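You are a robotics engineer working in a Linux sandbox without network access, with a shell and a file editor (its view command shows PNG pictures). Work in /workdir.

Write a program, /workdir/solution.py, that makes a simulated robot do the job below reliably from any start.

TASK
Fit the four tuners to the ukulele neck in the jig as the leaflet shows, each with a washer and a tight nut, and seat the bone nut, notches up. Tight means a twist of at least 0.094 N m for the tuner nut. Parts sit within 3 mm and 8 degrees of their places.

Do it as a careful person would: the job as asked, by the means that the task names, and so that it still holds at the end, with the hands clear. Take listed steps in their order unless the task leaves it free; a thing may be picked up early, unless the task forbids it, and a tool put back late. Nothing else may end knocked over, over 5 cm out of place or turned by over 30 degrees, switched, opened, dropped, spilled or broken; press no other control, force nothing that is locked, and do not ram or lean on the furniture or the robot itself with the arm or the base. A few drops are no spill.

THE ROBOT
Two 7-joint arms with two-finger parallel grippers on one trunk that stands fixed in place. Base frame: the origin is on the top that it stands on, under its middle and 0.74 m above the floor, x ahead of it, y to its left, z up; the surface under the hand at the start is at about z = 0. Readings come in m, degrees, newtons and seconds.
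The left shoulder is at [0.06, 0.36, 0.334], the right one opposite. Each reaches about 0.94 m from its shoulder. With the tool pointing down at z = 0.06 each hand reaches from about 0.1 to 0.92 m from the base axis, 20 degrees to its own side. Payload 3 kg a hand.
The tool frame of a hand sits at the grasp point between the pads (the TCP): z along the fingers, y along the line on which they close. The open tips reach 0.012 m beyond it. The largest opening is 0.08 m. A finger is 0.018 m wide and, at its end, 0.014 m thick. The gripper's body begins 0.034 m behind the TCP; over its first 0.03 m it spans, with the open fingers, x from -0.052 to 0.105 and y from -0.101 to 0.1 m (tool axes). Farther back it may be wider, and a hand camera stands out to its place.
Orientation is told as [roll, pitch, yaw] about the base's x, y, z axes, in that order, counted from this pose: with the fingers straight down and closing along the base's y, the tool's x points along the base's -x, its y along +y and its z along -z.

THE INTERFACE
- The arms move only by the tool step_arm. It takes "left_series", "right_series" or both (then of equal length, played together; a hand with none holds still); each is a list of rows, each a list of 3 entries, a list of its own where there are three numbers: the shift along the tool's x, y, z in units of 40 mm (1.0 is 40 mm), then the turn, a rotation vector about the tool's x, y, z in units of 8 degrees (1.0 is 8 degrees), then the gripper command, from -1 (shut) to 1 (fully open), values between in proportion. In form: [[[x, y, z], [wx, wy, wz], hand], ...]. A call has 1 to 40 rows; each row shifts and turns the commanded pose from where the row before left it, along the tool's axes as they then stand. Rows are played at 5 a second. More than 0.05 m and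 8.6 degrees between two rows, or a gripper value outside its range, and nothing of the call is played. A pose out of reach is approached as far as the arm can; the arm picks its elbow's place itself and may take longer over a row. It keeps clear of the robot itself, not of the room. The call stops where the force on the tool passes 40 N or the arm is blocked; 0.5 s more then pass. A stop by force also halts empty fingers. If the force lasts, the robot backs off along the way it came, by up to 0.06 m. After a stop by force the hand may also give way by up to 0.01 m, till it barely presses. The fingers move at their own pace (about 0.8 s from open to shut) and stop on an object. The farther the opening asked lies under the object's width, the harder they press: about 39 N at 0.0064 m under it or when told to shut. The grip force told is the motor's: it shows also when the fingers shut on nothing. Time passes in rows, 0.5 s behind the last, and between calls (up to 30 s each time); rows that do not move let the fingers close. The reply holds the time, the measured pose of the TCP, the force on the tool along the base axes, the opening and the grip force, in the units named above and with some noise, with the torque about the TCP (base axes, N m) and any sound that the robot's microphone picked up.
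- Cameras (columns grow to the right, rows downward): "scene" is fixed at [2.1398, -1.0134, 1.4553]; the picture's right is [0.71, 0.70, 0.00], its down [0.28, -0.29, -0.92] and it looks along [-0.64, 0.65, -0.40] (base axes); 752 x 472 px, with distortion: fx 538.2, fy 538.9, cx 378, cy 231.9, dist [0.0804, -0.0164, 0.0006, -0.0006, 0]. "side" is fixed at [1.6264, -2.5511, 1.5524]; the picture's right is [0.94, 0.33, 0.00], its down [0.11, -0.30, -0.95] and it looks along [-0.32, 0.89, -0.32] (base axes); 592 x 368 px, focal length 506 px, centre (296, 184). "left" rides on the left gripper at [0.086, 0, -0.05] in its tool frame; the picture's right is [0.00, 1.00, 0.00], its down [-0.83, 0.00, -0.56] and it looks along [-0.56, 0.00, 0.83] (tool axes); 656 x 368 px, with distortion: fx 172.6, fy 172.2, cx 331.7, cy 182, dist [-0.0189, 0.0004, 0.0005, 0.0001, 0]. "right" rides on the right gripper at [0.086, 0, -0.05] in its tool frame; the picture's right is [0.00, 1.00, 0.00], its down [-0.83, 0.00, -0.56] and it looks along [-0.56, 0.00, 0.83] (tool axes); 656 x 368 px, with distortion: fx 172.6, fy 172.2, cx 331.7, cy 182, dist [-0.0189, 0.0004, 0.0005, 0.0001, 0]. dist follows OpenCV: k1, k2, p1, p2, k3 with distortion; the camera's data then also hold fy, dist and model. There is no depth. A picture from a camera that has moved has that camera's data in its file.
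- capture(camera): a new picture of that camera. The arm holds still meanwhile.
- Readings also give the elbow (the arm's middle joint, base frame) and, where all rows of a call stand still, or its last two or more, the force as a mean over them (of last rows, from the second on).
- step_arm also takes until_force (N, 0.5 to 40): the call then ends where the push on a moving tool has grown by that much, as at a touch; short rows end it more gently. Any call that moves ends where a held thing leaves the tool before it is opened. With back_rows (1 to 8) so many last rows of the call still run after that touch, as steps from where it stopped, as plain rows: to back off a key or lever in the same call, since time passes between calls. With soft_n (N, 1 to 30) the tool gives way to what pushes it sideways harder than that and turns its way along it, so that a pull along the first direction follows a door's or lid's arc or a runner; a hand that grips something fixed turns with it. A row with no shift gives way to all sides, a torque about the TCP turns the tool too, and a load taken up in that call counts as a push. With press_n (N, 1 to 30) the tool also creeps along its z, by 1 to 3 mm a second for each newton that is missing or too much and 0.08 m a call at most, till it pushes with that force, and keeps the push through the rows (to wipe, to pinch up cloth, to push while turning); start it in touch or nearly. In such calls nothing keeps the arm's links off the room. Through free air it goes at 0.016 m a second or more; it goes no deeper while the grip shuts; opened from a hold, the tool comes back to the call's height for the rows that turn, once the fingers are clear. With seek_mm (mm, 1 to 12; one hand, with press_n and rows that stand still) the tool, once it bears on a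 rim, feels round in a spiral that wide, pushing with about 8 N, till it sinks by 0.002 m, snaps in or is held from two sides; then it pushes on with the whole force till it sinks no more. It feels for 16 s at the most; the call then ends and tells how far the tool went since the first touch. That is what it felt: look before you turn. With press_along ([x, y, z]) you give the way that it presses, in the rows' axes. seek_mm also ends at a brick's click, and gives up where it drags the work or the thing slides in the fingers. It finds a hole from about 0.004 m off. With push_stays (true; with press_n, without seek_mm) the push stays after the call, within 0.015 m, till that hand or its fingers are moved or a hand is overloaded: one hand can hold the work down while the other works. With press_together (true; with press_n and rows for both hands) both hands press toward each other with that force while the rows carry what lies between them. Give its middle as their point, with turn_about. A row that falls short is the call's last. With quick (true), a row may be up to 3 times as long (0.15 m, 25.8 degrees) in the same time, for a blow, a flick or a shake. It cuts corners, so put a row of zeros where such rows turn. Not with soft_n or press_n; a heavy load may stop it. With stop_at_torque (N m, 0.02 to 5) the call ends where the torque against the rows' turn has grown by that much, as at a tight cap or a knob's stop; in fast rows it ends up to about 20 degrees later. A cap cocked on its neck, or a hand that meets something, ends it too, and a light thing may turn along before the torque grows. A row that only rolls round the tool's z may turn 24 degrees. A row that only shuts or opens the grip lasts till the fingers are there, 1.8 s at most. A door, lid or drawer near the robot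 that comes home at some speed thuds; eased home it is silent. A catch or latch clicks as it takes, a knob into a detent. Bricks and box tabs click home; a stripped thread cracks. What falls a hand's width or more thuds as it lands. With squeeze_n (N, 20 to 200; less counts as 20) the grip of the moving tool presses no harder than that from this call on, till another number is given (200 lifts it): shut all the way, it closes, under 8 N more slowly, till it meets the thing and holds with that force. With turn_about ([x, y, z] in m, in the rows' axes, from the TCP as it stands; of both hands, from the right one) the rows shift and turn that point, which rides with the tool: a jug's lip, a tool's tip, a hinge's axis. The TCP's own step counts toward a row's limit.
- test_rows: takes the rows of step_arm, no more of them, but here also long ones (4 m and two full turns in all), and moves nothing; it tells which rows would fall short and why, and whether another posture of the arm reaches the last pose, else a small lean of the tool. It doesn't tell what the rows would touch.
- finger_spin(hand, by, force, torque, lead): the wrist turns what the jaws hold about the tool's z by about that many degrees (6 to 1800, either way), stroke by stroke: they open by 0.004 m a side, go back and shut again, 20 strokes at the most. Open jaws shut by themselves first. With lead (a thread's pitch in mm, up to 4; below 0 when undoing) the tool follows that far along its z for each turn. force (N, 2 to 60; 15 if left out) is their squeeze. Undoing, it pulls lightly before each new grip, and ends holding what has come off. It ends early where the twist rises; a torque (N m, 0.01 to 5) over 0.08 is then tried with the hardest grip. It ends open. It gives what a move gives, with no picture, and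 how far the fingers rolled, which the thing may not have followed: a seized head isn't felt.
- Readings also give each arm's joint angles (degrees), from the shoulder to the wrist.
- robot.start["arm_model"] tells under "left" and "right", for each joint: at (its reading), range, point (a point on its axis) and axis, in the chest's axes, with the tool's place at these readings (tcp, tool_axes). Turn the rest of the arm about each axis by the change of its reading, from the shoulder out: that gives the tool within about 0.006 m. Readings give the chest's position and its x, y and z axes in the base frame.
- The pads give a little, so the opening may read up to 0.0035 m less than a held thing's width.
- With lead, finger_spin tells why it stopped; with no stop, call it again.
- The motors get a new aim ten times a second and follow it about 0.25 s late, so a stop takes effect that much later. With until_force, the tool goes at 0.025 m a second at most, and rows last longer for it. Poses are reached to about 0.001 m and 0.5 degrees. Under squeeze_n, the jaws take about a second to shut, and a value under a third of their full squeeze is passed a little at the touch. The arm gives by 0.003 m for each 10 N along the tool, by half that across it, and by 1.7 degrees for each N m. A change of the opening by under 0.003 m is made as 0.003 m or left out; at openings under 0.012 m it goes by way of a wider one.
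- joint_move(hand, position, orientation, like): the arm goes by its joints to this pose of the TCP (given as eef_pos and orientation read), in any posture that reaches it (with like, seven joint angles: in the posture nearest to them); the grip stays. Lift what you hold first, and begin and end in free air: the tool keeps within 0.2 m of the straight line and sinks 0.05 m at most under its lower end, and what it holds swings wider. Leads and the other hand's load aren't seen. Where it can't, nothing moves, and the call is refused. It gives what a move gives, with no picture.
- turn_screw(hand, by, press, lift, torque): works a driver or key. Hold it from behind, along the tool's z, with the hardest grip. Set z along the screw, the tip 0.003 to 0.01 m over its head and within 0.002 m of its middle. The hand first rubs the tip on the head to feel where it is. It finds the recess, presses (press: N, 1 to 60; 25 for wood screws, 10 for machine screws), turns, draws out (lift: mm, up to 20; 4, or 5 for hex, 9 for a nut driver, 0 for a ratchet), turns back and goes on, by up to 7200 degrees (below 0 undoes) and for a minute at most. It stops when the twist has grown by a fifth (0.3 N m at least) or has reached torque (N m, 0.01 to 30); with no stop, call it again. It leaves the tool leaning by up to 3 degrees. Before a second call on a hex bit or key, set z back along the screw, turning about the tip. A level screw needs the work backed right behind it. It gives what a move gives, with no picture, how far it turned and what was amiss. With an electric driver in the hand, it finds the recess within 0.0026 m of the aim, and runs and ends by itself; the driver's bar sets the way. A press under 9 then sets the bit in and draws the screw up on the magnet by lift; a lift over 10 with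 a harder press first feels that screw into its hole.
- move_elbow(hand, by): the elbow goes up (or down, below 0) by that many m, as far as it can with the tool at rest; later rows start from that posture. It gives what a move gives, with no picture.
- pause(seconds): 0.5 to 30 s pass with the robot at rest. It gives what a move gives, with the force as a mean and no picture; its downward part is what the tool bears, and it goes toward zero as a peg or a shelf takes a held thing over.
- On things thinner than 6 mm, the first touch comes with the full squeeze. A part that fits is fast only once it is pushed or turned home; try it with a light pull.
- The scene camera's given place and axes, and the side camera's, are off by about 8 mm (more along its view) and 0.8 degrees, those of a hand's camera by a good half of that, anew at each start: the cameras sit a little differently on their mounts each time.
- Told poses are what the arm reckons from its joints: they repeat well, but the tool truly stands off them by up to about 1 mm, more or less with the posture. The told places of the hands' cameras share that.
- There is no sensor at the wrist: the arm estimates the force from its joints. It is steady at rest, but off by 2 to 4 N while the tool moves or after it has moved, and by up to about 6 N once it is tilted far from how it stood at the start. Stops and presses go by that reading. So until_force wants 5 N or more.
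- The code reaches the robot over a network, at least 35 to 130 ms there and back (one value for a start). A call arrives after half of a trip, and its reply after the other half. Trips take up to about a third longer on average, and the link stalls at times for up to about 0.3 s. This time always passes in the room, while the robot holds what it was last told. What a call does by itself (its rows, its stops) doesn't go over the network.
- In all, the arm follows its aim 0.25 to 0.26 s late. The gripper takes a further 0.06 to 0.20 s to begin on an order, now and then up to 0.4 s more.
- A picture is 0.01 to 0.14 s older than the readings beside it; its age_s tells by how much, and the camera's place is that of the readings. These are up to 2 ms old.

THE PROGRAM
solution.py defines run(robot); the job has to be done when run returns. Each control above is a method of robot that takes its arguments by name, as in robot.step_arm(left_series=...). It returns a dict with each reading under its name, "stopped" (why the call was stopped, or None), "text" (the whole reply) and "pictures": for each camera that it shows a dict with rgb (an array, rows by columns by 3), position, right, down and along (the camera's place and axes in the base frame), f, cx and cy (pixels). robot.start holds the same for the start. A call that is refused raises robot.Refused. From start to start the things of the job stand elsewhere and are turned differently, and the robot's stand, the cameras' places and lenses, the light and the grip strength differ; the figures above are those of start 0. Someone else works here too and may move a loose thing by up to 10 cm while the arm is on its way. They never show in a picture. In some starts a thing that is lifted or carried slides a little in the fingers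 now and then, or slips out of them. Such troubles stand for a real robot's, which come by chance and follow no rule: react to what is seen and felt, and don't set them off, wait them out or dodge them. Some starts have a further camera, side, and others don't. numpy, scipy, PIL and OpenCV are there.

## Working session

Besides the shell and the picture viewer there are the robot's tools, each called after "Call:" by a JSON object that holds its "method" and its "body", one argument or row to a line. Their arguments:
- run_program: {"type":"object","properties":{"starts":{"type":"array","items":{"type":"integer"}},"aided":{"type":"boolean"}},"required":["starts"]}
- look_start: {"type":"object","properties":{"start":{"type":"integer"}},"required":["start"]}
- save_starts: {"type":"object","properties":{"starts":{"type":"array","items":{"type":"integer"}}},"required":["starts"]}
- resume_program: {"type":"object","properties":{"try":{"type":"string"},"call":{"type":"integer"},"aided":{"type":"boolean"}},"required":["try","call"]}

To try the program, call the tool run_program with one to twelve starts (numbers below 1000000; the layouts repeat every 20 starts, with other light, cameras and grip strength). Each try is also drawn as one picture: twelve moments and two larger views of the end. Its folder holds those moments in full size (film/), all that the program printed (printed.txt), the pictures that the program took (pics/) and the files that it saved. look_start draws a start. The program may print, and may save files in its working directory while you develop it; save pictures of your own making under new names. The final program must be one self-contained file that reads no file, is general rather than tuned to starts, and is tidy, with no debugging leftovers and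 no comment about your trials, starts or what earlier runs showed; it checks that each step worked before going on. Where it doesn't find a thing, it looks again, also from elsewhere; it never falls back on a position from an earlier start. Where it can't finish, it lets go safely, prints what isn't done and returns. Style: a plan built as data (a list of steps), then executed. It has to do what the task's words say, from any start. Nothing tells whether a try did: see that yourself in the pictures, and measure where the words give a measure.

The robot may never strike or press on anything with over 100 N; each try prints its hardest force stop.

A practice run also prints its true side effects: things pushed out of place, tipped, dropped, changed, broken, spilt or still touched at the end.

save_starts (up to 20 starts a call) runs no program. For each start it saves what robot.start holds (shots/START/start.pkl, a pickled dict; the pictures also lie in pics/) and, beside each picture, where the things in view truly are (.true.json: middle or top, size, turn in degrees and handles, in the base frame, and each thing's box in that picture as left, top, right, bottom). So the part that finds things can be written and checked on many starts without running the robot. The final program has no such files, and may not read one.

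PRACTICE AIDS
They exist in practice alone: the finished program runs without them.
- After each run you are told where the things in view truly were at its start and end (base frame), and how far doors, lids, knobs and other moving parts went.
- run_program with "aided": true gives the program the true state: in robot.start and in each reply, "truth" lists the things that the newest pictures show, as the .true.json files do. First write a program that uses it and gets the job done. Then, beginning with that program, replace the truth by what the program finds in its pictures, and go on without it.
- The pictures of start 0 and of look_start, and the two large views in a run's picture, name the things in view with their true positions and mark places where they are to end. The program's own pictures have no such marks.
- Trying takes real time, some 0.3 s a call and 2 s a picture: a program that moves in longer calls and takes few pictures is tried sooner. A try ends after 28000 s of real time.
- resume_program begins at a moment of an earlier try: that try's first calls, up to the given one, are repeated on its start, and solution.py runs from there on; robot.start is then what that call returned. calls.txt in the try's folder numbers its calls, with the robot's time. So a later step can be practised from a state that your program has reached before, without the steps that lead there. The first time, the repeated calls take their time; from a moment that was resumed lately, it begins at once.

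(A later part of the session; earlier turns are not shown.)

```bash
cd /workdir && cat src/40_find* src/50_arm*
```

```text
# ---------------------------------------------------------------- finding things in pictures

def blurred(image, sigma):
    return cv2.GaussianBlur(image.astype(np.float32), (0, 0), sigma)


def peaks(image, apart, count):
    """Indices of the highest local maxima."""
    rows, columns = np.nonzero(image == cv2.dilate(image, np.ones((apart, apart))))
    order = np.argsort(-image[rows, columns])[:count]
    return list(zip(rows[order], columns[order]))


def best_fit(shape, poses, views, slack, reaches, hidden_by=()):
    """The pose that matches best after fitting, and its match."""
    fitted = [fit(shape, pose, views, slack, reaches, hidden_by) for pose in poses]
    pose = max(fitted, key=lambda pose: evidence(shape, pose, views, hidden_by))
    return pose, match(shape, pose, views, hidden_by)


def find_mat(views):
    """Find the mat with a camera whose place on the hand is still rough, and improve that."""
    arm, options = views[0].arm, []
    poses = spread([turn(Z, yaw) for yaw in steps(15, 1.5)], grid(400 + steps(120, 6), steps(240, 8), (-10, 0, 10)))
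    for pose, reaches in itertools.product(search(MAT, poses, views, 3, 6, 3, 12), ((8, 6, 5), (5, 5, 4))):
        arm.mount = arm.told_mount
        pose = fit_mount(arm, MAT, raised(pose, -pose[2, 3]), views, reaches + COARSE[2:])
        options.append((match(MAT, pose, views), pose, arm.mount))
    _, pose, arm.mount = max(options, key=lambda option: option[0])
    return pose


def find_flat(shape, near, reach, swing, views, hidden_by=()):
    """Find a big thing that stands flat, within a reach and a swing of a pose."""
    poses = spread([near @ turn(Z, yaw) for yaw in steps(swing, 1.5)], grid(*(steps(r, 4) for r in reach)))
    poses = [near, *search(shape, poses, views, 1.5, 5, count=4)]
    return best_fit(shape, poses, views, (4, 4, 0, 0, 0, 2), COARSE, hidden_by)


def neck_cells(mat):
    return apply(mat, grid(np.arange(-90, 260, 5), steps(520, 5), [45]).reshape(-1, 3))


def find_upright_neck(mat, views):
    """Find the neck, starting from the red of its head."""
    cells, poses = neck_cells(mat), []
    red = np.max([view.pick(blurred(view.shades[..., 0] - view.shades[..., 1], 4) * view.open_pixels,
                            view.project(cells)) for view in views], 0)
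    places = cells[np.argsort(-red)[:500], None] + np.outer((-25, -5, 15, 35), Z)
    heads = spread([turn(Z, yaw) for yaw in range(0, 360, 9)], places, HEAD.centre)
    for head in search(HEAD, heads, views, 2, 3, count=6, apart=15):
        head = fit(HEAD, head, views, (5, 5, 10, 5, 5, 5), (5, 4, 3, 2))
        centre, across = apply(head, HEAD.centre), unit(np.cross(head[:3, 1], Z))
        swings = [about(centre, turn(Z, yaw) @ turn(across, pitch)) for yaw in steps(10, 1) for pitch in steps(14, 2)]
        poses += search(NECK, np.array(swings) @ head, views)
    return best_fit(NECK, poses, views, (3, 3, 5, 4, 4, 3), COARSE)


def neck_mask(view, cells):
    """Where a picture shows the neck, which is rosier than the mat and the pale wood on the cells."""
    rosy = blurred(view.shades @ (1, -2, 1), 1)
    mask = rosy > np.percentile(view.pick(rosy, view.project(cells[view.shows(cells)])), 80) + 0.12
    return blurred(np.where(view.open_pixels, cv2.dilate(mask.astype(np.uint8), np.ones((3, 3))), 0.6), 1.5)


def find_fallen_neck(mat, before, views):
    """Find the neck rolled over by any angle, by its colour and its edges; it points about as it did before."""
    cells, options = neck_cells(mat), []
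    masks = [neck_mask(view, cells) for view in views]

    def cover(points):
        return np.mean([view.pick(mask, view.project(points)) for view, mask in zip(views, masks)], 0)

    def best_of(poses):
        corners = (poses[:, :3, :3] @ NECK.corners.T + poses[:, :3, 3:]).transpose(0, 2, 1)
        return poses[np.argsort(-cover(corners).mean(1) - 0.5 * rough_match(NECK, poses, views, 1.5, 12))[:4]]

    places = cells[np.argsort(-cover(cells))[:300], :2].astype(np.float32)
    way, middle = cv2.fitLine(places, cv2.DIST_WELSCH, 20, 0.01, 0.01).reshape(2, 2)
    line = shift(*middle, 50) @ turn(Z, bearing(way * np.sign(way @ before[:2, 1])) - 90)
    for roll, along in itertools.product(range(0, 360, 30), (-60, 60)):
        poses = [line @ shift(0, along) @ turn(Y, roll) @ shift(*-NECK_AXIS)]
        for scale, count in ((1.0, 2000), (0.4, 150), (0.2, 150), (0.1, 100)):
            poses = best_of(scattered(poses, NECK_AXIS, count, scale * np.array([10, 45, 10]), scale * np.array([3, 15, 3])))
        options.append(fit(NECK, poses[0], views, (3, 3, 5, 4, 4, 3), COARSE[2:]))
    pose = best_of(np.array(options))[0]
    return pose, match(NECK, pose, views)


class Ground:
    """The height of the table and of the level tops of some things."""

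    def __init__(self, things):
        self.heights = np.zeros((1600, 1000), np.float32)
        tops = [apply(thing.pose, solid.corners) for thing in things for solid in thing.shape.solids]
        for top in sorted(tops, key=lambda top: top[:, 2].max()):
            corners = np.round(top[:, :2] + (0, 800)).astype(np.int32)
            cv2.fillConvexPoly(self.heights, cv2.convexHull(corners), float(top[:, 2].max()))

    def under(self, points):
        return self.heights[np.clip(points[..., 1] + 800.5, 0, 1599).astype(int),
                            np.clip(points[..., 0] + 0.5, 0, 999).astype(int)]

    def settle(self, shape, poses):
        """The poses, raised or lowered till the shape touches the ground."""
        points = shape.skeleton[::len(shape.skeleton) // 60 + 1]
        points = np.vstack([points, shape.corners[::len(shape.corners) // 60 + 1]]).astype(np.float32)
        points = points @ poses[:, :3, :3].transpose(0, 2, 1).astype(np.float32) + poses[:, None, :3, 3]
        poses = poses.copy()
        poses[:, 2, 3] += (self.under(points) - points[..., 2]).max(1)
        return poses


def paleness(colours):
    """Grey and white stand out from the green mat, the wood and any mix of the two."""
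    value = np.log(colours + 8.0) @ (0.4, -1.4, 1)
    return value + 1.5 - cv2.medianBlur(np.clip(value * 100 + 150, 0, 255).astype(np.uint8), 25) / 100


def steeliness(colours):
    """A nut shows pale unless it mirrors the wood, and its hole is a dark dot."""
    shade = blurred(np.log(colours + 8.0).mean(2), 2)
    xx, yy, xy = (cv2.Sobel(shade, -1, *order) for order in ((2, 0), (0, 2), (1, 1)))
    return paleness(colours) + np.maximum(0, xx + yy - np.hypot(xx - yy, 2 * xy))


def beyond_wood(value):
    around = cv2.medianBlur(np.clip(value * 100 + 50, 0, 255).astype(np.uint8), 31) / 100 - 0.5
    return np.clip(value - np.maximum(around, np.percentile(around, 70)), 0, 0.7) / 4


def warmth(colours):
    """The orange knobs are warmer than the wood."""
    return beyond_wood(np.log(colours + 8.0) @ (1, 0, -1))


def yellowness(colours):
    """Brass is yellower than the wood, the mat and the neck."""
    red, green, blue = np.log(colours + 8.0).transpose(2, 0, 1)
    return beyond_wood(green - blue - 2 * np.maximum(0, red - green - 0.45))


@dataclass(frozen=True, eq=False)
class Kind:
    """A kind of loose part, and how it shows in pictures."""
    name: str
    count: int
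    shapes: tuple
    cue: object  # colours to a map in which the part is a spot
    faintest: float  # spot that is worth a fit
    sure: float  # match from close by that leaves no doubt
    spot_size: float
    spot_heights: tuple
    anchor: tuple  # where the spot is in the first shape; in its mirror image, y is opposite
    period: float  # turning by this about z changes nothing
    step: float  # between the orientations that are tried

    def anchor_of(self, shape):
        return np.multiply(self.anchor, (1, 1 if shape is self.shapes[0] else -1, 1))

    @cached_property
    def flat_turns(self):
        return [turn(Z, yaw) for yaw in np.arange(0, self.period, self.step / 2)]

    @cached_property
    def any_turns(self):
        most = 180 if self.period == 360 else 90
        return [turn(Z, yaw) @ turn(Y, lean) @ turn(Z, spin)
                for lean in np.arange(self.step, most + 1, self.step)
                for yaw in np.linspace(0, 360, 1 + int(360 * np.sin(np.radians(lean)) / self.step), False)
                for spin in np.arange(0, self.period, self.step)]


TUNER_KIND = Kind("tuner", 4, (TUNERS[1], TUNERS[-1]), warmth, 0.025, 0.35, 4, (7, 17, 28, 39), (30, 5, 6), 360, 12)
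WASHER_KIND = Kind("washer", 4, (WASHER,), yellowness, 0.008, 0.4, 5, (2, 8), (0, 0, 1), 1, 15)
NUT_KIND = Kind("nut", 4, (NUT,), steeliness, 0.025, 0.42, 3.5, (5,), (0, 0, 3), 60, 20)
BONE_KIND = Kind("bone nut", 1, (BONE,), paleness, 0.025, 0.45, 7, (6,), (0, 0, 5), 180, 15)
KINDS = (TUNER_KIND, WASHER_KIND, BONE_KIND, NUT_KIND)


def spots(kind, cells, views, ground, hidden_by):
    """Places over a 1.5 mm grid of cells whose colour suggests a kind of part, likeliest first."""
    layers = []
    for height in kind.spot_heights:
        points = np.dstack([cells[..., :2], ground.under(cells) + height])
        total, weight, some = 0, 0.1, points[::4, ::4]
        for view in views:
            shown = np.kron(view.shows(some.reshape(-1, 3), hidden_by).reshape(some.shape[:2]), np.ones((4, 4)))
            shown = cv2.erode(shown[:points.shape[0], :points.shape[1]], np.ones((5, 5)))
            shown *= (200 / np.linalg.norm(points - view.eye, axis=2)) ** 3
            total, weight = total + shown * kind.cue(view.sample(view.rgb, view.project(points))), weight + shown
        layers.append((blurred(total / weight, kind.spot_size / 1.5), points))
    strength = np.max([layer for layer, _ in layers], 0)
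    return [max(layers, key=lambda layer: layer[0][peak])[1][peak]
            for peak in peaks(strength, 9, 40) if strength[peak] > kind.faintest]


def laid_flat(shape, pose, views, ground, hidden_by):
    """The pose refitted with the shape's most nearly upright axis exactly so, on the ground."""
    up = np.abs(pose[2, :3]).argmax()
    centre = apply(pose, shape.centre)
    pose = about(centre, onto(pose[:3, up] * np.sign(pose[2, up]), Z)) @ pose
    pose = raised(pose, ground.under(centre) - apply(pose, shape.corners)[:, 2].min())
    return fit(shape, pose, views, FLAT, FINE, hidden_by)


def notch_evidence(pose, views, hidden_by):
    """Above zero where the bone nut shows dark notches at this pose, below where they are lacking."""
    notches = grid((-1.5, 0, 1.5), (-13.5, -4.5, 4.5, 13.5), [BONE_HEIGHT]).reshape(-1, 3)
    across = apply(pose, notches[:, None] + np.outer((-2.2, 2.2, -0.6, 0, 0.6), Y))
    total = 0.0
    for view in views:
        facing = unit(view.eye - apply(pose, BONE.centre)) @ pose[:3, 2]
        light = view.sample(view.shades, view.project(across)).mean(2)
        darkness = np.clip(light[:, :2].min(1) - light[:, 2:].min(1), -0.03, 0.12)
        total += max(facing, 0) * (darkness - 0.02) @ view.shows(across[:, 3], hidden_by)
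    return total


def tint(kind, point, views, hidden_by):
    """How strongly most views show the kind's colour at a point."""
    cells = point + grid(steps(24, 1.5), steps(24, 1.5))[:, :, 0]
    shown = [blurred(kind.cue(view.sample(view.rgb, view.project(cells))), kind.spot_size / 1.5)[16, 16]
             for view in views if view.shows(point[None], hidden_by)[0]]
    return np.median(shown or [0])


def brassiness(shape, pose, views, hidden_by):
    """How much yellower than the wood the face of a ring gets in any picture."""
    points, found = apply(pose, ring(5.8, shape.centre[2] + shape.half[2] - 0.5, 16)), []
    for view in views:
        shown, yellow = view.shows(points, hidden_by), view.shades[..., 1] - view.shades[..., 2]
        if shown.sum() > 4:
            found.append(np.percentile(view.sample(yellow, view.project(points[None, shown])), 85)
                         - np.percentile(yellow[view.open_pixels > 0][::7], 85))
    return max(found, default=0.15)


def likeness(kind, shape, pose, spot, views, hidden_by):
    """The match of a part near a spot, if it can lie there, is of the right metal and shows all round."""
    core = apply(pose, shape.centre + (shape.corners - shape.centre) * (0.5 if kind is not TUNER_KIND else 0))
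    buried = any(thing.shape.distance(apply(inverse(thing.pose), core)).min() < -1 for thing in hidden_by if not thing.kind)
    if buried or np.linalg.norm(apply(pose, kind.anchor_of(shape)) - spot) > 25:
        return 0.0
    if (shape is WASHER and brassiness(shape, pose, views, hidden_by) < 0.12
            or shape is NUT and brassiness(shape, pose, views, hidden_by) > 0.17):
        return 0.0
    return min(match(shape, pose, views, hidden_by),
               weakest_match(shape, pose, views, hidden_by) + (0.22 if shape in (WASHER, NUT) else 0.4))


def identify(kind, spot, views, ground, hidden_by, thorough, guesses=()):
    """The part that best explains a spot; only flat or guessed poses are tried unless thorough."""
    views = sorted((view for view in views if view.shows(spot[None])[0]),
                   key=lambda view: np.linalg.norm(view.eye - spot))[:4]
    turns = kind.flat_turns + kind.any_turns * thorough
    shifts = steps(min(kind.spot_size * 1.8, (30000 / len(turns)) ** 0.5), 2)
    if not views:
        return Thing(kind.shapes[0], shift(*spot), kind)
    options = []
    for shape in kind.shapes:
        anchor = kind.anchor_of(shape)
        poses = ground.settle(shape, spread(turns, spot + grid(shifts, shifts), anchor))
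        misfit = np.abs(poses[:, 2] @ np.r_[anchor, 1] - spot[2])
        poses = [*search(shape, poses[misfit < misfit.min() + 12], views, 1.7, 3, 40 if thorough else 4, 4), *guesses]
        for blur, scale, count in ((1.4, 1.0, 12), (0.8, 0.4, 3)):
            near = scattered(poses, shape.centre, 200, scale * (1 + 0.12 * shape.half), scale * 6)
            poses = search(shape, near, views, blur, 2, count, 3)
        options.append((shape, best_fit(shape, [*poses, *guesses], views, FREE, COARSE[3:], hidden_by)[0]))
    shape, pose = max(options, key=lambda option: evidence(*option, views, hidden_by))
    ways_up = pose, pose @ about(shape.centre, turn(Y, 180))
    if kind is BONE_KIND:
        pose = max(ways_up, key=lambda way: notch_evidence(way, views, hidden_by))
    elif kind is not TUNER_KIND:
        pose = min(ways_up, key=tilt)
    flat = laid_flat(shape, pose, views, ground, hidden_by)
    free_match, flat_match = (likeness(kind, shape, option, spot, views, hidden_by) for option in (pose, flat))
    is_flat = flat_match > free_match - 0.05 and gap(flat, pose)[1] < (25 if kind is BONE_KIND else 12)
    return Thing(shape, flat if is_flat else pose, kind, max(free_match, flat_match))


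# ---------------------------------------------------------------- an arm

class Arm:
    """One arm, its gripper and its camera."""

    def __init__(self, robot, name):
        self.robot, self.name = robot, name
        self.side = 1 if name == "left" else -1
        self.shoulder = np.add(robot.start["arm_model"][name]["point"][0], robot.start["chest position"]) * 1000
        self.load, self.hold, self.held_width = None, np.eye(4), 0.0  # what it carries, and how
        self.read(robot.start)
        self.easy_joints = self.joints
        self.aim, self.aim_doubt, self.asked_opening = self.pose, 0.3, self.opening
        picture = robot.start["pictures"][name]
        camera = shift(*np.array(picture["position"]) * 1000)
        axes = np.stack([picture["right"], picture["down"], picture["along"]], 1)
        camera[:3, :3] = Rotation.from_matrix(axes).as_matrix()
        self.mount = self.told_mount = inverse(self.pose) @ camera

    def read(self, reply):
        self.reply = reply
        self.pose = shift(*np.array(reply[self.name + "_eef_pos"]) * 1000)
        angles = reply[self.name + "_orientation"]
        self.pose[:3, :3] = Rotation.from_euler("xyz", angles, degrees=True).as_matrix()
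        self.pose = self.pose @ FINGERS_DOWN
        self.opening, self.joints = reply[self.name + "_width"] * 1000, list(reply[self.name + "_joint angles"])
        if self.load:
            self.load.put(self.pose @ self.hold)

    @property
    def flipped(self):
        """Whether the wrist has turned over, which cuts the arm's reach."""
        return abs(self.joints[4]) > 100

    def holds(self, width):
        return width - 3.5 < self.opening < width + 2.5

    @property
    def has_slipped(self):
        """Whether the load has turned in the jaws or has left them."""
        return self.load is not None and not self.holds(self.held_width)

    def row(self, motion=np.eye(4)):
        return [(motion[:3, 3] / 40).tolist(), (turn_vector(motion) / 8).tolist(),
                float(np.clip(self.asked_opening / 40 - 1, -1, 1))]

    def rows_through(self, poses, stride, swing):
        way = [self.aim, *between([self.aim, *poses], stride, swing)]
        return [self.row(inverse(start) @ end) for start, end in zip(way, way[1:])]

    def play(self, rows, **options):
        """Play rows; tells whether all of them were played."""
        for first in range(0, len(rows), 40):
            self.read(self.robot.step_arm(**{self.name + "_series": rows[first:first + 40]}, **options))
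            if self.reply["stopped"] or any("out of reach" in key for key in self.reply):
                return False
        return True

    def move(self, *poses, stride=35.0, swing=8.0, **options):
        """Go through the poses in straight lines; tells whether nothing stopped the move."""
        whole = self.play(self.rows_through(poses, stride, swing) + [self.row()] * 2, **options)
        self.aim_doubt += 0.03 + (gap(self.aim, poses[-1])[0] / 250) ** 2
        self.aim = poses[-1]
        distance, angle = gap(self.aim, self.pose)
        if not whole or distance > 1.5 + 4 * ("until_force" in options):
            self.forget_aim()
        elif distance < 1.5:  # readings scatter about the commanded pose, so they are averaged
            share = self.aim_doubt / (self.aim_doubt + 1)
            self.aim, self.aim_doubt = blend(self.aim, self.pose, share), share
        return whole and distance < 12 and angle < 4

    def feel(self, pose, stride, force):
        """Move towards a pose till something is in the way; a touch counts when it is felt twice."""
        for _ in range(4):
            before = self.pose
            if self.move(pose, stride=stride, until_force=force) or self.has_slipped or gap(before, self.pose)[0] < 1.2:
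                return

    def forget_aim(self):
        self.aim, self.aim_doubt = self.pose, 1.0

    def can_follow(self, poses):
        rows = self.rows_through(poses, 400, 45)[:40]
        return not any("fall short" in key for key in self.robot.test_rows(**{self.name + "_series": rows}))

    def grip(self, opening, squeeze=200):
        self.asked_opening = opening
        self.play([self.row()], squeeze_n=squeeze)

    def centre_jaws(self, pose):
        """Nudge the jaws till their middle is that of a tool pose."""
        for _ in range(3):
            miss = (inverse(self.pose) @ pose)[1, 3]
            if abs(miss) > 0.25:
                self.move(self.aim @ shift(0, 0.8 * miss, 0))

    def look(self):
        return View(self.robot.capture(camera=self.name)["pictures"][self.name], self)

    def viewpoint(self, eye, yaw, pitch=0.0):
        """The tool pose that has the camera at the eye; pitch turns its view downward."""
        return shift(*eye) @ turn(Z, yaw) @ turn(Y, pitch) @ FINGERS_DOWN @ shift(*-self.mount[:3, 3])

    def wrist(self, pose):
        """Where the forearm ends at a tool pose, and the angle of the last joint there."""
        inward = apply(inverse(pose), self.shoulder + 100 * Z) * (1, 1, 0)
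        return apply(pose, 88 * unit(inward) - 207 * Z), wrap(self.side * bearing(inward) + 45) - 45

    def reaches(self, pose, spare=10.0, nearest=195.0):
        """Whether the elbow and the last joint, with degrees to spare, allow a tool pose."""
        wrist, roll = self.wrist(pose)
        return nearest < np.linalg.norm(wrist - self.shoulder) < 690 and abs(roll + 45) < 164 - spare

    def strain(self, pose):
        """A cost that grows towards the ends of the ranges of the elbow and the last joint."""
        wrist, roll = self.wrist(pose)
        return 20 * ((roll + 45) / 164) ** 4 + 2 * max(0, 220 - np.linalg.norm(wrist - self.shoulder))

    def forearm(self, pose):
        """The forearm at a tool pose, with the elbow up."""
        wrist = self.wrist(pose)[0]
        span = np.linalg.norm(self.shoulder - wrist)
        rise = np.arccos(np.clip((span ** 2 + 393 ** 2 - 327 ** 2) / (2 * span * 393), -1, 1))
        slope = np.degrees(np.arcsin((self.shoulder - wrist)[2] / span) + rise)
        return Thing(FOREARM, shift(*wrist) @ turn(Z, bearing(self.shoulder - wrist)) @ turn(Y, 90 - slope))

    def sweep(self, start, end):
        """Poses from start to end that turn the hand the way that the last joint allows."""
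        about_this = (self.side * (self.wrist(end)[1] - self.wrist(start)[1])
                      + wrap(bearing(end[:3, 3] - self.shoulder) - bearing(start[:3, 3] - self.shoulder)))
        whole = about_this + wrap(tool_yaw(end) - tool_yaw(start) - about_this)
        unturned = about(end[:3, 3], turn(Z, -whole)) @ end
        count = int(max(1, np.ceil(abs(whole) / 24)))
        way = [blend(start, unturned, (i + 1) / count) for i in range(count)]
        return [about(pose[:3, 3], turn(Z, whole * (i + 1) / count)) @ pose for i, pose in enumerate(way)]
```

```bash
cd /workdir && cat src/60_bench* src/70_stock*
```

```text
# ---------------------------------------------------------------- the bench: free ways and looks

DETOURS = [(0, 0, 1)] + [(ahead, outward, first_rise)  # how a way leaves its ends; the share that it rises first
                         for ahead, outward in ((60, 0), (40, 70), (130, 0)) for first_rise in (1, 0.4, 0)]
AROUND = [(20, 55), (85, 0), (20, -55), (0, 0), (85, 65), (85, -65), (140, 0)]  # camera behind and aside of a point


class Bench:
    """What stands where, and moving the arms among it."""

    def __init__(self, robot):
        self.robot = robot
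        self.left, self.right = Arm(robot, "left"), Arm(robot, "right")
        self.things = []
        self.swing = 0.0  # added to the yaw of all looks, so that a second look differs from the first

    def other(self, arm):
        return self.right if arm is self.left else self.left

    def room(self, arm, pose, opening=None, ignore=None):
        """The least gap around an arm at a tool pose: as things are now, or planned with an opening."""
        moving = [Thing(finger_shape(round(opening or max(arm.opening, arm.asked_opening))), pose),
                  Thing(HAND, pose), arm.forearm(pose)]
        standing = [thing for thing in self.things if thing not in (ignore, arm.load)]
        if not opening:
            other = self.other(arm)
            standing += [Thing(HAND, other.pose), Thing(finger_shape(round(other.opening)), other.pose)]
            moving += [Thing(arm.load.shape, pose @ arm.hold)] if arm.load else []
        return min([part.low[2] for part in moving] + [part.clearance(thing) for part in moving for thing in standing])

    def route(self, arm, end):
        """A way to a pose that is free and within reach: straight, or else over and round things."""
        ends = arm.aim, end
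        tight = [(pose[:3, 3], self.room(arm, pose) - 1) for pose in ends]

        def free(pose):
            needed = min([9.0] + [room + 0.2 * np.linalg.norm(pose[:3, 3] - place) for place, room in tight])
            at_an_end = any(np.linalg.norm(pose[:3, 3] - place) < 40 for place, _ in tight)
            return (at_an_end or arm.reaches(pose, 0)) and self.room(arm, pose) >= needed

        def free_way(way):
            poses = list(between(way, 12, 7))
            return all(map(free, poses[::4])) and all(map(free, poses))

        @lru_cache
        def leg(which, height, detour):
            (ahead, outward, first_rise), pose = DETOURS[detour], ends[which]
            rise = max(0, height - pose[2, 3])
            way = [pose] + [raised(pose, first_rise * rise)] * 2 + [shift(ahead, outward * arm.side, rise) @ pose]
            return way if free_way(way) else None

        options = [(0, 0, 0)] + sorted(
            itertools.product((50, 90, 130, 170, 215), *[range(len(DETOURS))] * 2),
            key=lambda option: option[0] + sum(np.hypot(*DETOURS[detour][:2]) for detour in option[1:]))
        refusals = 0
        for height, leaving, arriving in options:
            out, back = leg(0, height, leaving), leg(1, height, arriving)
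            middle = out and back and arm.sweep(out[-1], back[-1])
            if middle and free_way(out[-1:] + middle):
                way = out[1:] + middle + back[-2::-1] if height else middle
                if arm.can_follow(way):
                    return way
                refusals += 1
                if refusals > 12:
                    break
        return None

    def travel(self, arm, end):
        way = self.route(arm, end)
        if way is None:
            raise Trouble(f"no free way for the {arm.name} arm")
        self.follow(arm, way)

    def follow(self, arm, way):
        if not arm.move(*way):
            raise Trouble(f"the {arm.name} arm was stopped on its way")

    def park(self, arm):
        place, yaw = np.array([480, 520 * arm.side, 260]), -45 * arm.side
        if arm.flipped:
            arm.move(shift(40, 0, max(0, 220 - arm.aim[2, 3])) @ arm.aim)
            arm.read(self.robot.joint_move(hand=arm.name, position=(place / 1000).tolist(),
                                           orientation=[0, 0, yaw], like=arm.easy_joints))
            arm.forget_aim()
        elif np.linalg.norm(arm.aim[:3, 3] - place) > 20:
            self.travel(arm, tool_down(place, yaw))

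    def arms_for(self, place):
        return sorted((self.left, self.right), key=lambda arm: np.linalg.norm(arm.shoulder - place))

    def call_on(self, arm):
        """Clear the bench for an arm."""
        self.park(self.other(arm))
        if arm.flipped:
            self.park(arm)
        return arm

    def tip_out(self, arm, place):
        """Tilt a hand over a place, so that a small part that rides on its fingers slides off."""
        upright = tool_down(place + 50 * Z, self.swing - 45 * arm.side)
        self.travel(self.call_on(arm), upright)
        for pose in (upright @ turn(Y, -55), upright):
            self.travel(arm, pose)

    def looks(self, arm, target, offsets, height=120, yaw=None, count=None):
        """Pictures of a point from camera places (behind, aside) of it, at a yaw that is free."""
        yaw = (tool_yaw(arm.aim) if yaw is None else yaw) + self.swing
        count = count or len(offsets)
        options = itertools.product((0, 20, 35), (0, 35, 70), np.arange(-165, 181, 15))
        for pitch, higher, swing in sorted(options, key=lambda o: 5 * o[0] + 3 * o[1] + abs(o[2])):
            poses = [arm.viewpoint(target + (height + higher + 1.2 * pitch) * Z - behind * level(yaw + swing)
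                                   + aside * level(yaw + swing + 90), yaw + swing, pitch)
                     for behind, aside in offsets]
            poses = [pose for pose in poses if arm.reaches(pose, 20, 215) and self.room(arm, pose) > 9][:count]
            way = len(poses) == count and self.route(arm, poses[0])
            if way:
                self.follow(arm, way)
                views = [arm.look()]
                for pose in poses[1:]:
                    way = self.route(arm, pose)
                    if way:
                        self.follow(arm, way)
                        views.append(arm.look())
                return views
        raise Trouble("no free place to look from")


# ---------------------------------------------------------------- keeping track of things

OVERVIEWS = [(560, -40, 180), (480, -40, 180), (470, -220, 90), (430, -40, 0)]  # tool x, y and yaw
SURVEY = [(90, 0, 90), (90, 120, 90), (-90, 120, 90), (-90, 0, 90), (0, -60, 0)]  # ahead, outward and yaw
SURVEY_CENTRES = [(70, -350, 10), (70, 350, 10), (70, -110, 10), (70, 110, 10)]  # on the mat
HEAD_MIDDLE = (0, -150, HEAD_TOP)


def over_posts(height, yaws, side=0):
    return [shift(x, y, height) @ turn(Z, yaw) for x, y in POSTS if x * side >= 0 for yaw in yaws]


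SEATS = {  # in the jig's frame
    TUNERS[1]: over_posts(POCKET_FLOOR, [0], 1),
    TUNERS[-1]: over_posts(POCKET_FLOOR, [180], -1),
    NECK: [np.eye(4)],
    WASHER: over_posts(HEAD_TOP, range(0, 360, 30)),
    NUT: over_posts(HEAD_TOP + WASHER_HEIGHT, range(0, 360, 30)),
    BONE: [shift(0, SLOT_Y, SLOT_FLOOR) @ turn(Z, yaw) for yaw in (-90, 90)]}


def flat_distance(first, second):
    return np.linalg.norm((np.asarray(first) - second)[:2])


def is_at_jig_height(neck, tolerance):
    """Whether the neck lies level at the height where nothing but the jig holds it."""
    return abs(neck[2, 3]) < tolerance and tilt(neck) < 3


class Stock(Bench):
    """The bench, kept up to date from pictures."""

    def __init__(self, robot):
        super().__init__(robot)
        self.mat = self.leaflet = self.jig = self.neck = None
        self.calibrated = []
        self.mirages = []  # places where a part was believed to be and was not
        self.losses = []  # kind and place of the parts that were lost, and the arm that had them
        self.fresh_loss = False

    def parts(self, kind):
        return [thing for thing in self.things if thing.kind is kind]

    def fitted(self, kind):
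        return [part for part in self.parts(kind) if part.seat is not None]

    def loose(self, kind):
        return [part for part in self.parts(kind) if part.seat is None]

    def missing(self, kind):
        return kind.count - len(self.parts(kind))

    def vacant(self, part):
        """The seats for a part that no other one has taken."""
        taken = [other.seat[:3, 3] for other in self.fitted(part.kind) if other is not part]
        return [seat for seat in SEATS[part.shape] if all(flat_distance(seat[:3, 3], place) > 5 for place in taken)]

    def seat_near(self, part):
        """The vacant seat that a part is in or right above, if any."""
        local, centre = inverse(self.jig.pose) @ part.pose, part.shape.centre
        seats = [seat for seat in self.vacant(part)
                 if flat_distance(apply(seat, centre), apply(local, centre)) < 3 and local[2, 3] > seat[2, 3] - 5]
        return min(seats, key=lambda seat: gap(seat, local)[1], default=None)

    def seat_of(self, part):
        """The seat in which a part is seen to sit, if any."""
        seat, local = self.seat_near(part), inverse(self.jig.pose) @ part.pose
        if seat is None:
            return None
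        distance, angle = gap(seat, local)
        if part.shape is WASHER:  # its post keeps it in place, and its shine blurs its tilt
            return seat if distance < 3 and tilt(local) < 15 else None
        return seat if distance < 2.2 and angle < 7 else None

    def ground(self):
        return Ground([self.mat, self.jig] + [self.neck] * (self.neck.seat is not None))

    def screens(self, place, but=None):
        """The things that may hide a place from a camera."""
        return [thing for thing in self.things
                if thing is not but and (thing.kind is None or flat_distance(thing.centre, place) < 100)]

    def forget(self, part):
        self.things.remove(part)
        self.mirages.append(part.centre)

    def note_loss(self, part, arm=None):
        self.losses.append((part.kind, part.centre, arm))
        self.fresh_loss = True

    def mirages_at(self, place):
        return sum(flat_distance(place, mirage) < 7 for mirage in self.mirages)

    def move_jig(self, pose):
        self.jig.put(pose)
        for thing in self.things:
            if thing.seat is not None:
                thing.put(pose @ thing.seat)

    # ------------------------------------------------------------ the jig and the neck

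    def find_fixtures(self):
        """Find the mat, the leaflet, the jig and the neck from high above."""
        arm, views, tuners = self.call_on(self.right), [], self.fitted(TUNER_KIND)
        for x, y, yaw in OVERVIEWS[:4 if self.things else 3]:  # the last one is close to the leaflet
            self.travel(arm, tool_down((x, y + self.swing, 290), yaw))
            views.append(arm.look())
        mat = self.mat.pose if self.calibrated else find_mat(views)
        leaflet, _ = find_flat(LEAFLET, mat @ shift(-207), (30, 130), 6, views)
        neck, neck_score = find_upright_neck(mat, views)
        if neck_score < 0.4:
            neck, neck_score = find_fallen_neck(mat, self.neck.pose if self.things else mat, views)
        if tuners and is_at_jig_height(neck, 5):
            jig, jig_score = fit(NECK, levelled(neck), views, FLAT), neck_score
        else:
            jig, jig_score = find_flat(JIG, self.jig.pose if self.calibrated else mat,
                                       (110, 110) if self.swing else (40, 60), 12, views, [Thing(NECK, neck), *tuners])
        if neck_score < 0.35 or jig_score < (0.25 if tuners else 0.4):
            raise Trouble("the jig and the neck were not both found")
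        if not self.things:
            self.things = [Thing(shape, mat) for shape in (MAT, LEAFLET, JIG, NECK)]
            self.mat, self.leaflet, self.jig, self.neck = self.things
        for thing, pose in zip(self.things, (mat, leaflet, jig, neck)):
            thing.put(pose)
        self.move_jig(jig)

    def calibrate(self, name):
        """Measure where a camera sits on its hand, from views of the jig all round."""
        arm, views = self.call_on(getattr(self, name)), []
        for yaw, y, height in ((0, -150, 100), (90, -150, 100), (180, -150, 100), (180, 20, 170), (0, 60, 170)):
            views += self.looks(arm, apply(self.jig.pose, (0, y, BLOCK_TOP)), [(30, 0)], height, -yaw * arm.side)
        before = arm.mount
        jig = fit_mount(arm, JIG, self.jig.pose, views, (10, 8, 6) + COARSE, [self.neck])
        if match(JIG, jig, views, [self.neck]) < 0.55:
            arm.mount = before
            raise Astray(f"the {name} camera's pictures do not agree on the jig")
        self.move_jig(jig)
        self.mat.put(best_fit(MAT, [self.mat.pose, jig], views, (2, 2, 0, 0, 0, 0.5), COARSE[1:], self.things[1:4])[0])
        self.calibrated.append(arm)

    def look_at_head(self, arm, yaw=None):
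        return self.looks(arm, apply(self.jig.pose, HEAD_MIDDLE), AROUND, 105, yaw, 3)

    def refit_jig(self, views):
        """Correct the jig's place, by the neck once that is in it; tells whether the pictures show it."""
        frame = self.jig.pose @ shift(*HEAD_MIDDLE)
        shape, hiding = (JIG, self.things[3:]) if self.neck.seat is None else (NECK, self.things[4:])
        hiding = [thing for thing in hiding if thing in self.screens(frame[:3, 3])]
        pose = fit(shape, self.jig.pose, views, (2, 2, 0, 0, 0, 0.3), COARSE, hiding, frame)
        shown = match(shape, pose, views, hiding) > 0.3
        if shown:
            self.move_jig(pose)
        return shown

    def measure_jig(self, arm, yaw=None):
        views = self.look_at_head(arm, yaw)
        if not self.refit_jig(views):
            raise Astray("the jig is not where it was")
        return views

    def measure_neck(self):
        """Measure from close by how the neck lies."""
        arm, views = self.call_on(self.left), []
        for y, height, count in ((HEAD_MIDDLE[1], 100, 3), (60, 130, 2)):
            place = apply(self.neck.pose, NECK_AXIS + y * Y)
            views += self.looks(arm, place + max(0, HEAD_TOP - place[2]) * Z, AROUND, height, count=count)
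        poses = search(NECK, scattered([self.neck.pose], NECK_AXIS, 4000, (5, 8, 5), (2, 8, 2)), views, 2.5, 8, 4)
        pose, score = best_fit(NECK, [self.neck.pose, *poses], views, (3, 3, 3, 2, 2, 1), (6, 5) + COARSE, self.things[4:])
        if score < 0.3:
            raise Astray("the neck is not where it was")
        self.neck.put(pose)
        return views

    # ------------------------------------------------------------ the small parts

    def is_distinct(self, part):
        """Whether a part is not merely another one, seen again."""
        return all(np.linalg.norm(part.centre - other.centre) > 8 for other in self.things[4:]
                   if other is not part and (other.kind is part.kind or other.seat is None))

    def is_new(self, part):
        """Whether a part that was made out in pictures can be one of the missing ones."""
        return (self.missing(part.kind) > 0 and self.is_distinct(part)
                and (not part.score or all(part.clearance(other) > -1.5 for other in self.things[4:])))

    def is_plain(self, part, views):
        """Whether pictures from afar leave no doubt of a part; stray edges and corners resemble rings."""
        tilted = tilt(part.pose) > 15
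        return (part.score > part.kind.sure + 0.1 * tilted and not (tilted and part.shape in (WASHER, NUT))
                and not self.mirages_at(part.centre)
                and (part.kind is not NUT_KIND or tint(NUT_KIND, part.centre, views, self.things[:4]) > 0.07))

    def notice(self, kind, views, centre):
        """Add the missing parts of a kind that the pictures show plainly; gives the doubtful ones, likeliest first."""
        def is_open(spot):
            return (-150 < apply(inverse(self.mat.pose), spot)[0] < 258 and flat_distance(spot, centre) < 330
                    and all(part.shape.distance(apply(inverse(part.pose), [spot]))[0] > 4 for part in self.things[4:]))

        ground, cells, hunches = self.ground(), centre + grid(steps(230, 1.5), steps(230, 1.5))[:, :, 0], []
        pegs = apply(self.mat.pose, outline(PEGS, PEG_SHOULDER + 1)) if kind is WASHER_KIND else []
        places = sorted(spots(kind, cells, views, ground, self.things[:4]), key=self.mirages_at)
        for candidates, thorough, most in ((pegs, False, 4), (places, False, 10), (places, True, 4)):
            found = [identify(kind, spot, views, ground, self.screens(spot), thorough)
                     for spot in list(filter(is_open, candidates))[:most + self.missing(kind)] if self.missing(kind)]
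            for part in sorted(found, key=lambda part: -part.score):
                on_post = kind is NUT_KIND and self.seat_near(part) is not None
                if part.score > 0.75 * kind.sure and self.is_new(part) and not on_post:
                    (self.things if self.is_plain(part, views) else hunches).append(part)
        hunches.sort(key=lambda part: self.mirages_at(part.centre) - part.score)
        mere_spots = [Thing(kind.shapes[0], shift(*spot - kind.anchor), kind) for spot in filter(is_open, places)
                      if kind is NUT_KIND or self.swing]
        return hunches[:2] + mere_spots[:3]

    def follow_up(self, hunches):
        """Keep those of some doubtful parts that two close looks bear out."""
        refuted = []
        for part in filter(self.is_new, hunches):
            place = part.centre
            if len(refuted) < 5 and all(flat_distance(place, other) > 7 for other in refuted):
                self.things.append(part)
                arm = self.call_on(self.arms_for(place)[0])
                if not (self.inspect(arm, part) and self.inspect(arm, part, 80)):
                    refuted.append(place)
        self.mirages += refuted

    def survey(self, centre, kinds):
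        """Look for missing parts about a place on the mat."""
        centre = apply(self.mat.pose, centre)
        arm, views = self.call_on(self.arms_for(centre)[0]), []
        for ahead, outward, yaw in SURVEY:
            target = np.clip(centre + (ahead, outward * arm.side, 0), (300, -600, 10), (640, 600, 10))
            views += self.looks(arm, target, [(50, 0)], 190, -yaw * arm.side)
        for hunches in [self.notice(kind, views, centre) for kind in kinds if self.missing(kind)]:
            self.follow_up(hunches)

    def search_head(self, kind):
        """Look for a part that has fallen into one of its seats or onto the neck's head."""
        views, hunches = self.measure_jig(self.call_on(self.arms_for(self.jig.centre)[0])), []
        hiding = self.screens(apply(self.jig.pose, HEAD_MIDDLE))
        for shape in kind.shapes:
            seated = [raised(self.jig.pose @ seat @ turn(Z, yaw), height) for yaw in steps(12, 6)
                      for seat in self.vacant(Thing(shape, self.jig.pose, kind)) for height in np.arange(0, 8, 1.6)]
            options = [(seated, 0.28)] if seated else []
            if shape in (WASHER, NUT):
                places = apply(self.jig.pose, grid(steps(30, 1.5), steps(52, 1.5) - 152, [HEAD_TOP]))
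                options.append((spread(kind.flat_turns, places), 0.8 * kind.sure))
            for poses, least in options:
                found = [Thing(shape, pose, kind, match(shape, pose, views, hiding))
                         for pose in search(shape, np.array(poses), views, 1.0, 1, 8)]
                hunches += [part for part in found if part.score > least]
        self.follow_up(sorted(hunches, key=lambda part: -part.score))

    def find_missing(self, kind):
        """Look for the parts of a kind that are not accounted for, first where they were lost."""
        self.losses, self.fresh_loss = [loss for loss in self.losses if self.missing(loss[0])], False
        losses = [loss[1:] for loss in self.losses[::-1] if loss[0] is kind][:2]
        kinds = sorted(KINDS, key=lambda other: other is not kind)[:4 if self.swing else 1]
        for place, _ in losses:
            near_head = flat_distance(place, apply(self.jig.pose, HEAD_MIDDLE)) < 110
            if self.missing(kind) and near_head and (kind is TUNER_KIND or self.neck.seat is not None):
                self.search_head(kind)
            if self.missing(kind):
                self.survey(apply(inverse(self.mat.pose), place), kinds)
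        for arm in {arm.name: arm for _, arm in losses if arm and kind is WASHER_KIND and self.missing(kind)}.values():
            self.tip_out(arm, apply(self.mat.pose, (145, 60 * arm.side, MAT_TOP)))
        for centre in sorted(SURVEY_CENTRES, key=lambda centre: sum(
                flat_distance(apply(self.mat.pose, centre), place) for place, _ in losses)):
            if self.missing(kind):
                self.survey(centre, kinds)

    def least_match(self, part):
        """Less proof is needed of a part at a seat, where it is expected and partly hidden."""
        return part.kind.sure * (1.0 if self.seat_near(part) is None else 0.7)

    def second_look(self, part, views):
        """What the pictures show where a part is believed to be."""
        spot = apply(part.pose, part.kind.anchor_of(part.shape))
        scene = part.kind, spot, views, self.ground(), self.screens(spot, part)
        found = identify(*scene, False, [part.pose])
        if found.score < self.least_match(part) + 0.1 or tilt(found.pose) > 3:
            found = max(found, identify(*scene, True, [found.pose]), key=lambda option: option.score)
        return found

    def inspect(self, arm, part, swing=0):
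        """Look at a part and its neighbours till it is seen where it was last seen; tells whether it is there."""
        for _ in range(3):
            place = part.centre
            try:
                views = self.looks(arm, place, AROUND, 105, tool_yaw(arm.aim) + swing, 3)
            except Trouble:
                self.forget(part)
                raise
            if self.seat_near(part) is not None:
                self.refit_jig(views)
            neighbours = [other for kind in KINDS for other in self.loose(kind)
                          if other is not part and flat_distance(other.centre, place) < 60]
            for other in [part] + neighbours:
                found = self.second_look(other, views)
                if found.score > (self.least_match(found) if other is part else other.score):
                    other.shape, other.score = found.shape, found.score
                    other.put(found.pose)
                elif other is part or found.score < 0.6 * other.kind.sure:
                    self.forget(other)
            if part in self.things and not self.is_distinct(part):
                self.things.remove(part)
            if part not in self.things or np.linalg.norm(part.centre - place) < 3.5:
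                return part in self.things
            swing = 80
        self.forget(part)
        return False

    def locate(self, kind):
        """A loose part of a kind, seen from close by: one that lies on the work, or else one that stands well."""
        for _ in range(4):
            if self.fresh_loss or not self.loose(kind):
                self.find_missing(kind)
            if not self.loose(kind):
                break
            part = min(self.loose(kind), key=lambda part: (
                part.snags + tilt(part.pose) / 60 - part.score - 9 * (part.centre[2] > BLOCK_TOP)))
            if self.inspect(self.call_on(self.arms_for(part.centre)[0]), part):
                return part
            self.note_loss(part)
        self.things = [thing for thing in self.things if thing.kind is None or thing.seat is not None]
        raise Trouble(f"no loose {kind.name} was found")  # it may have been taken for another part
```

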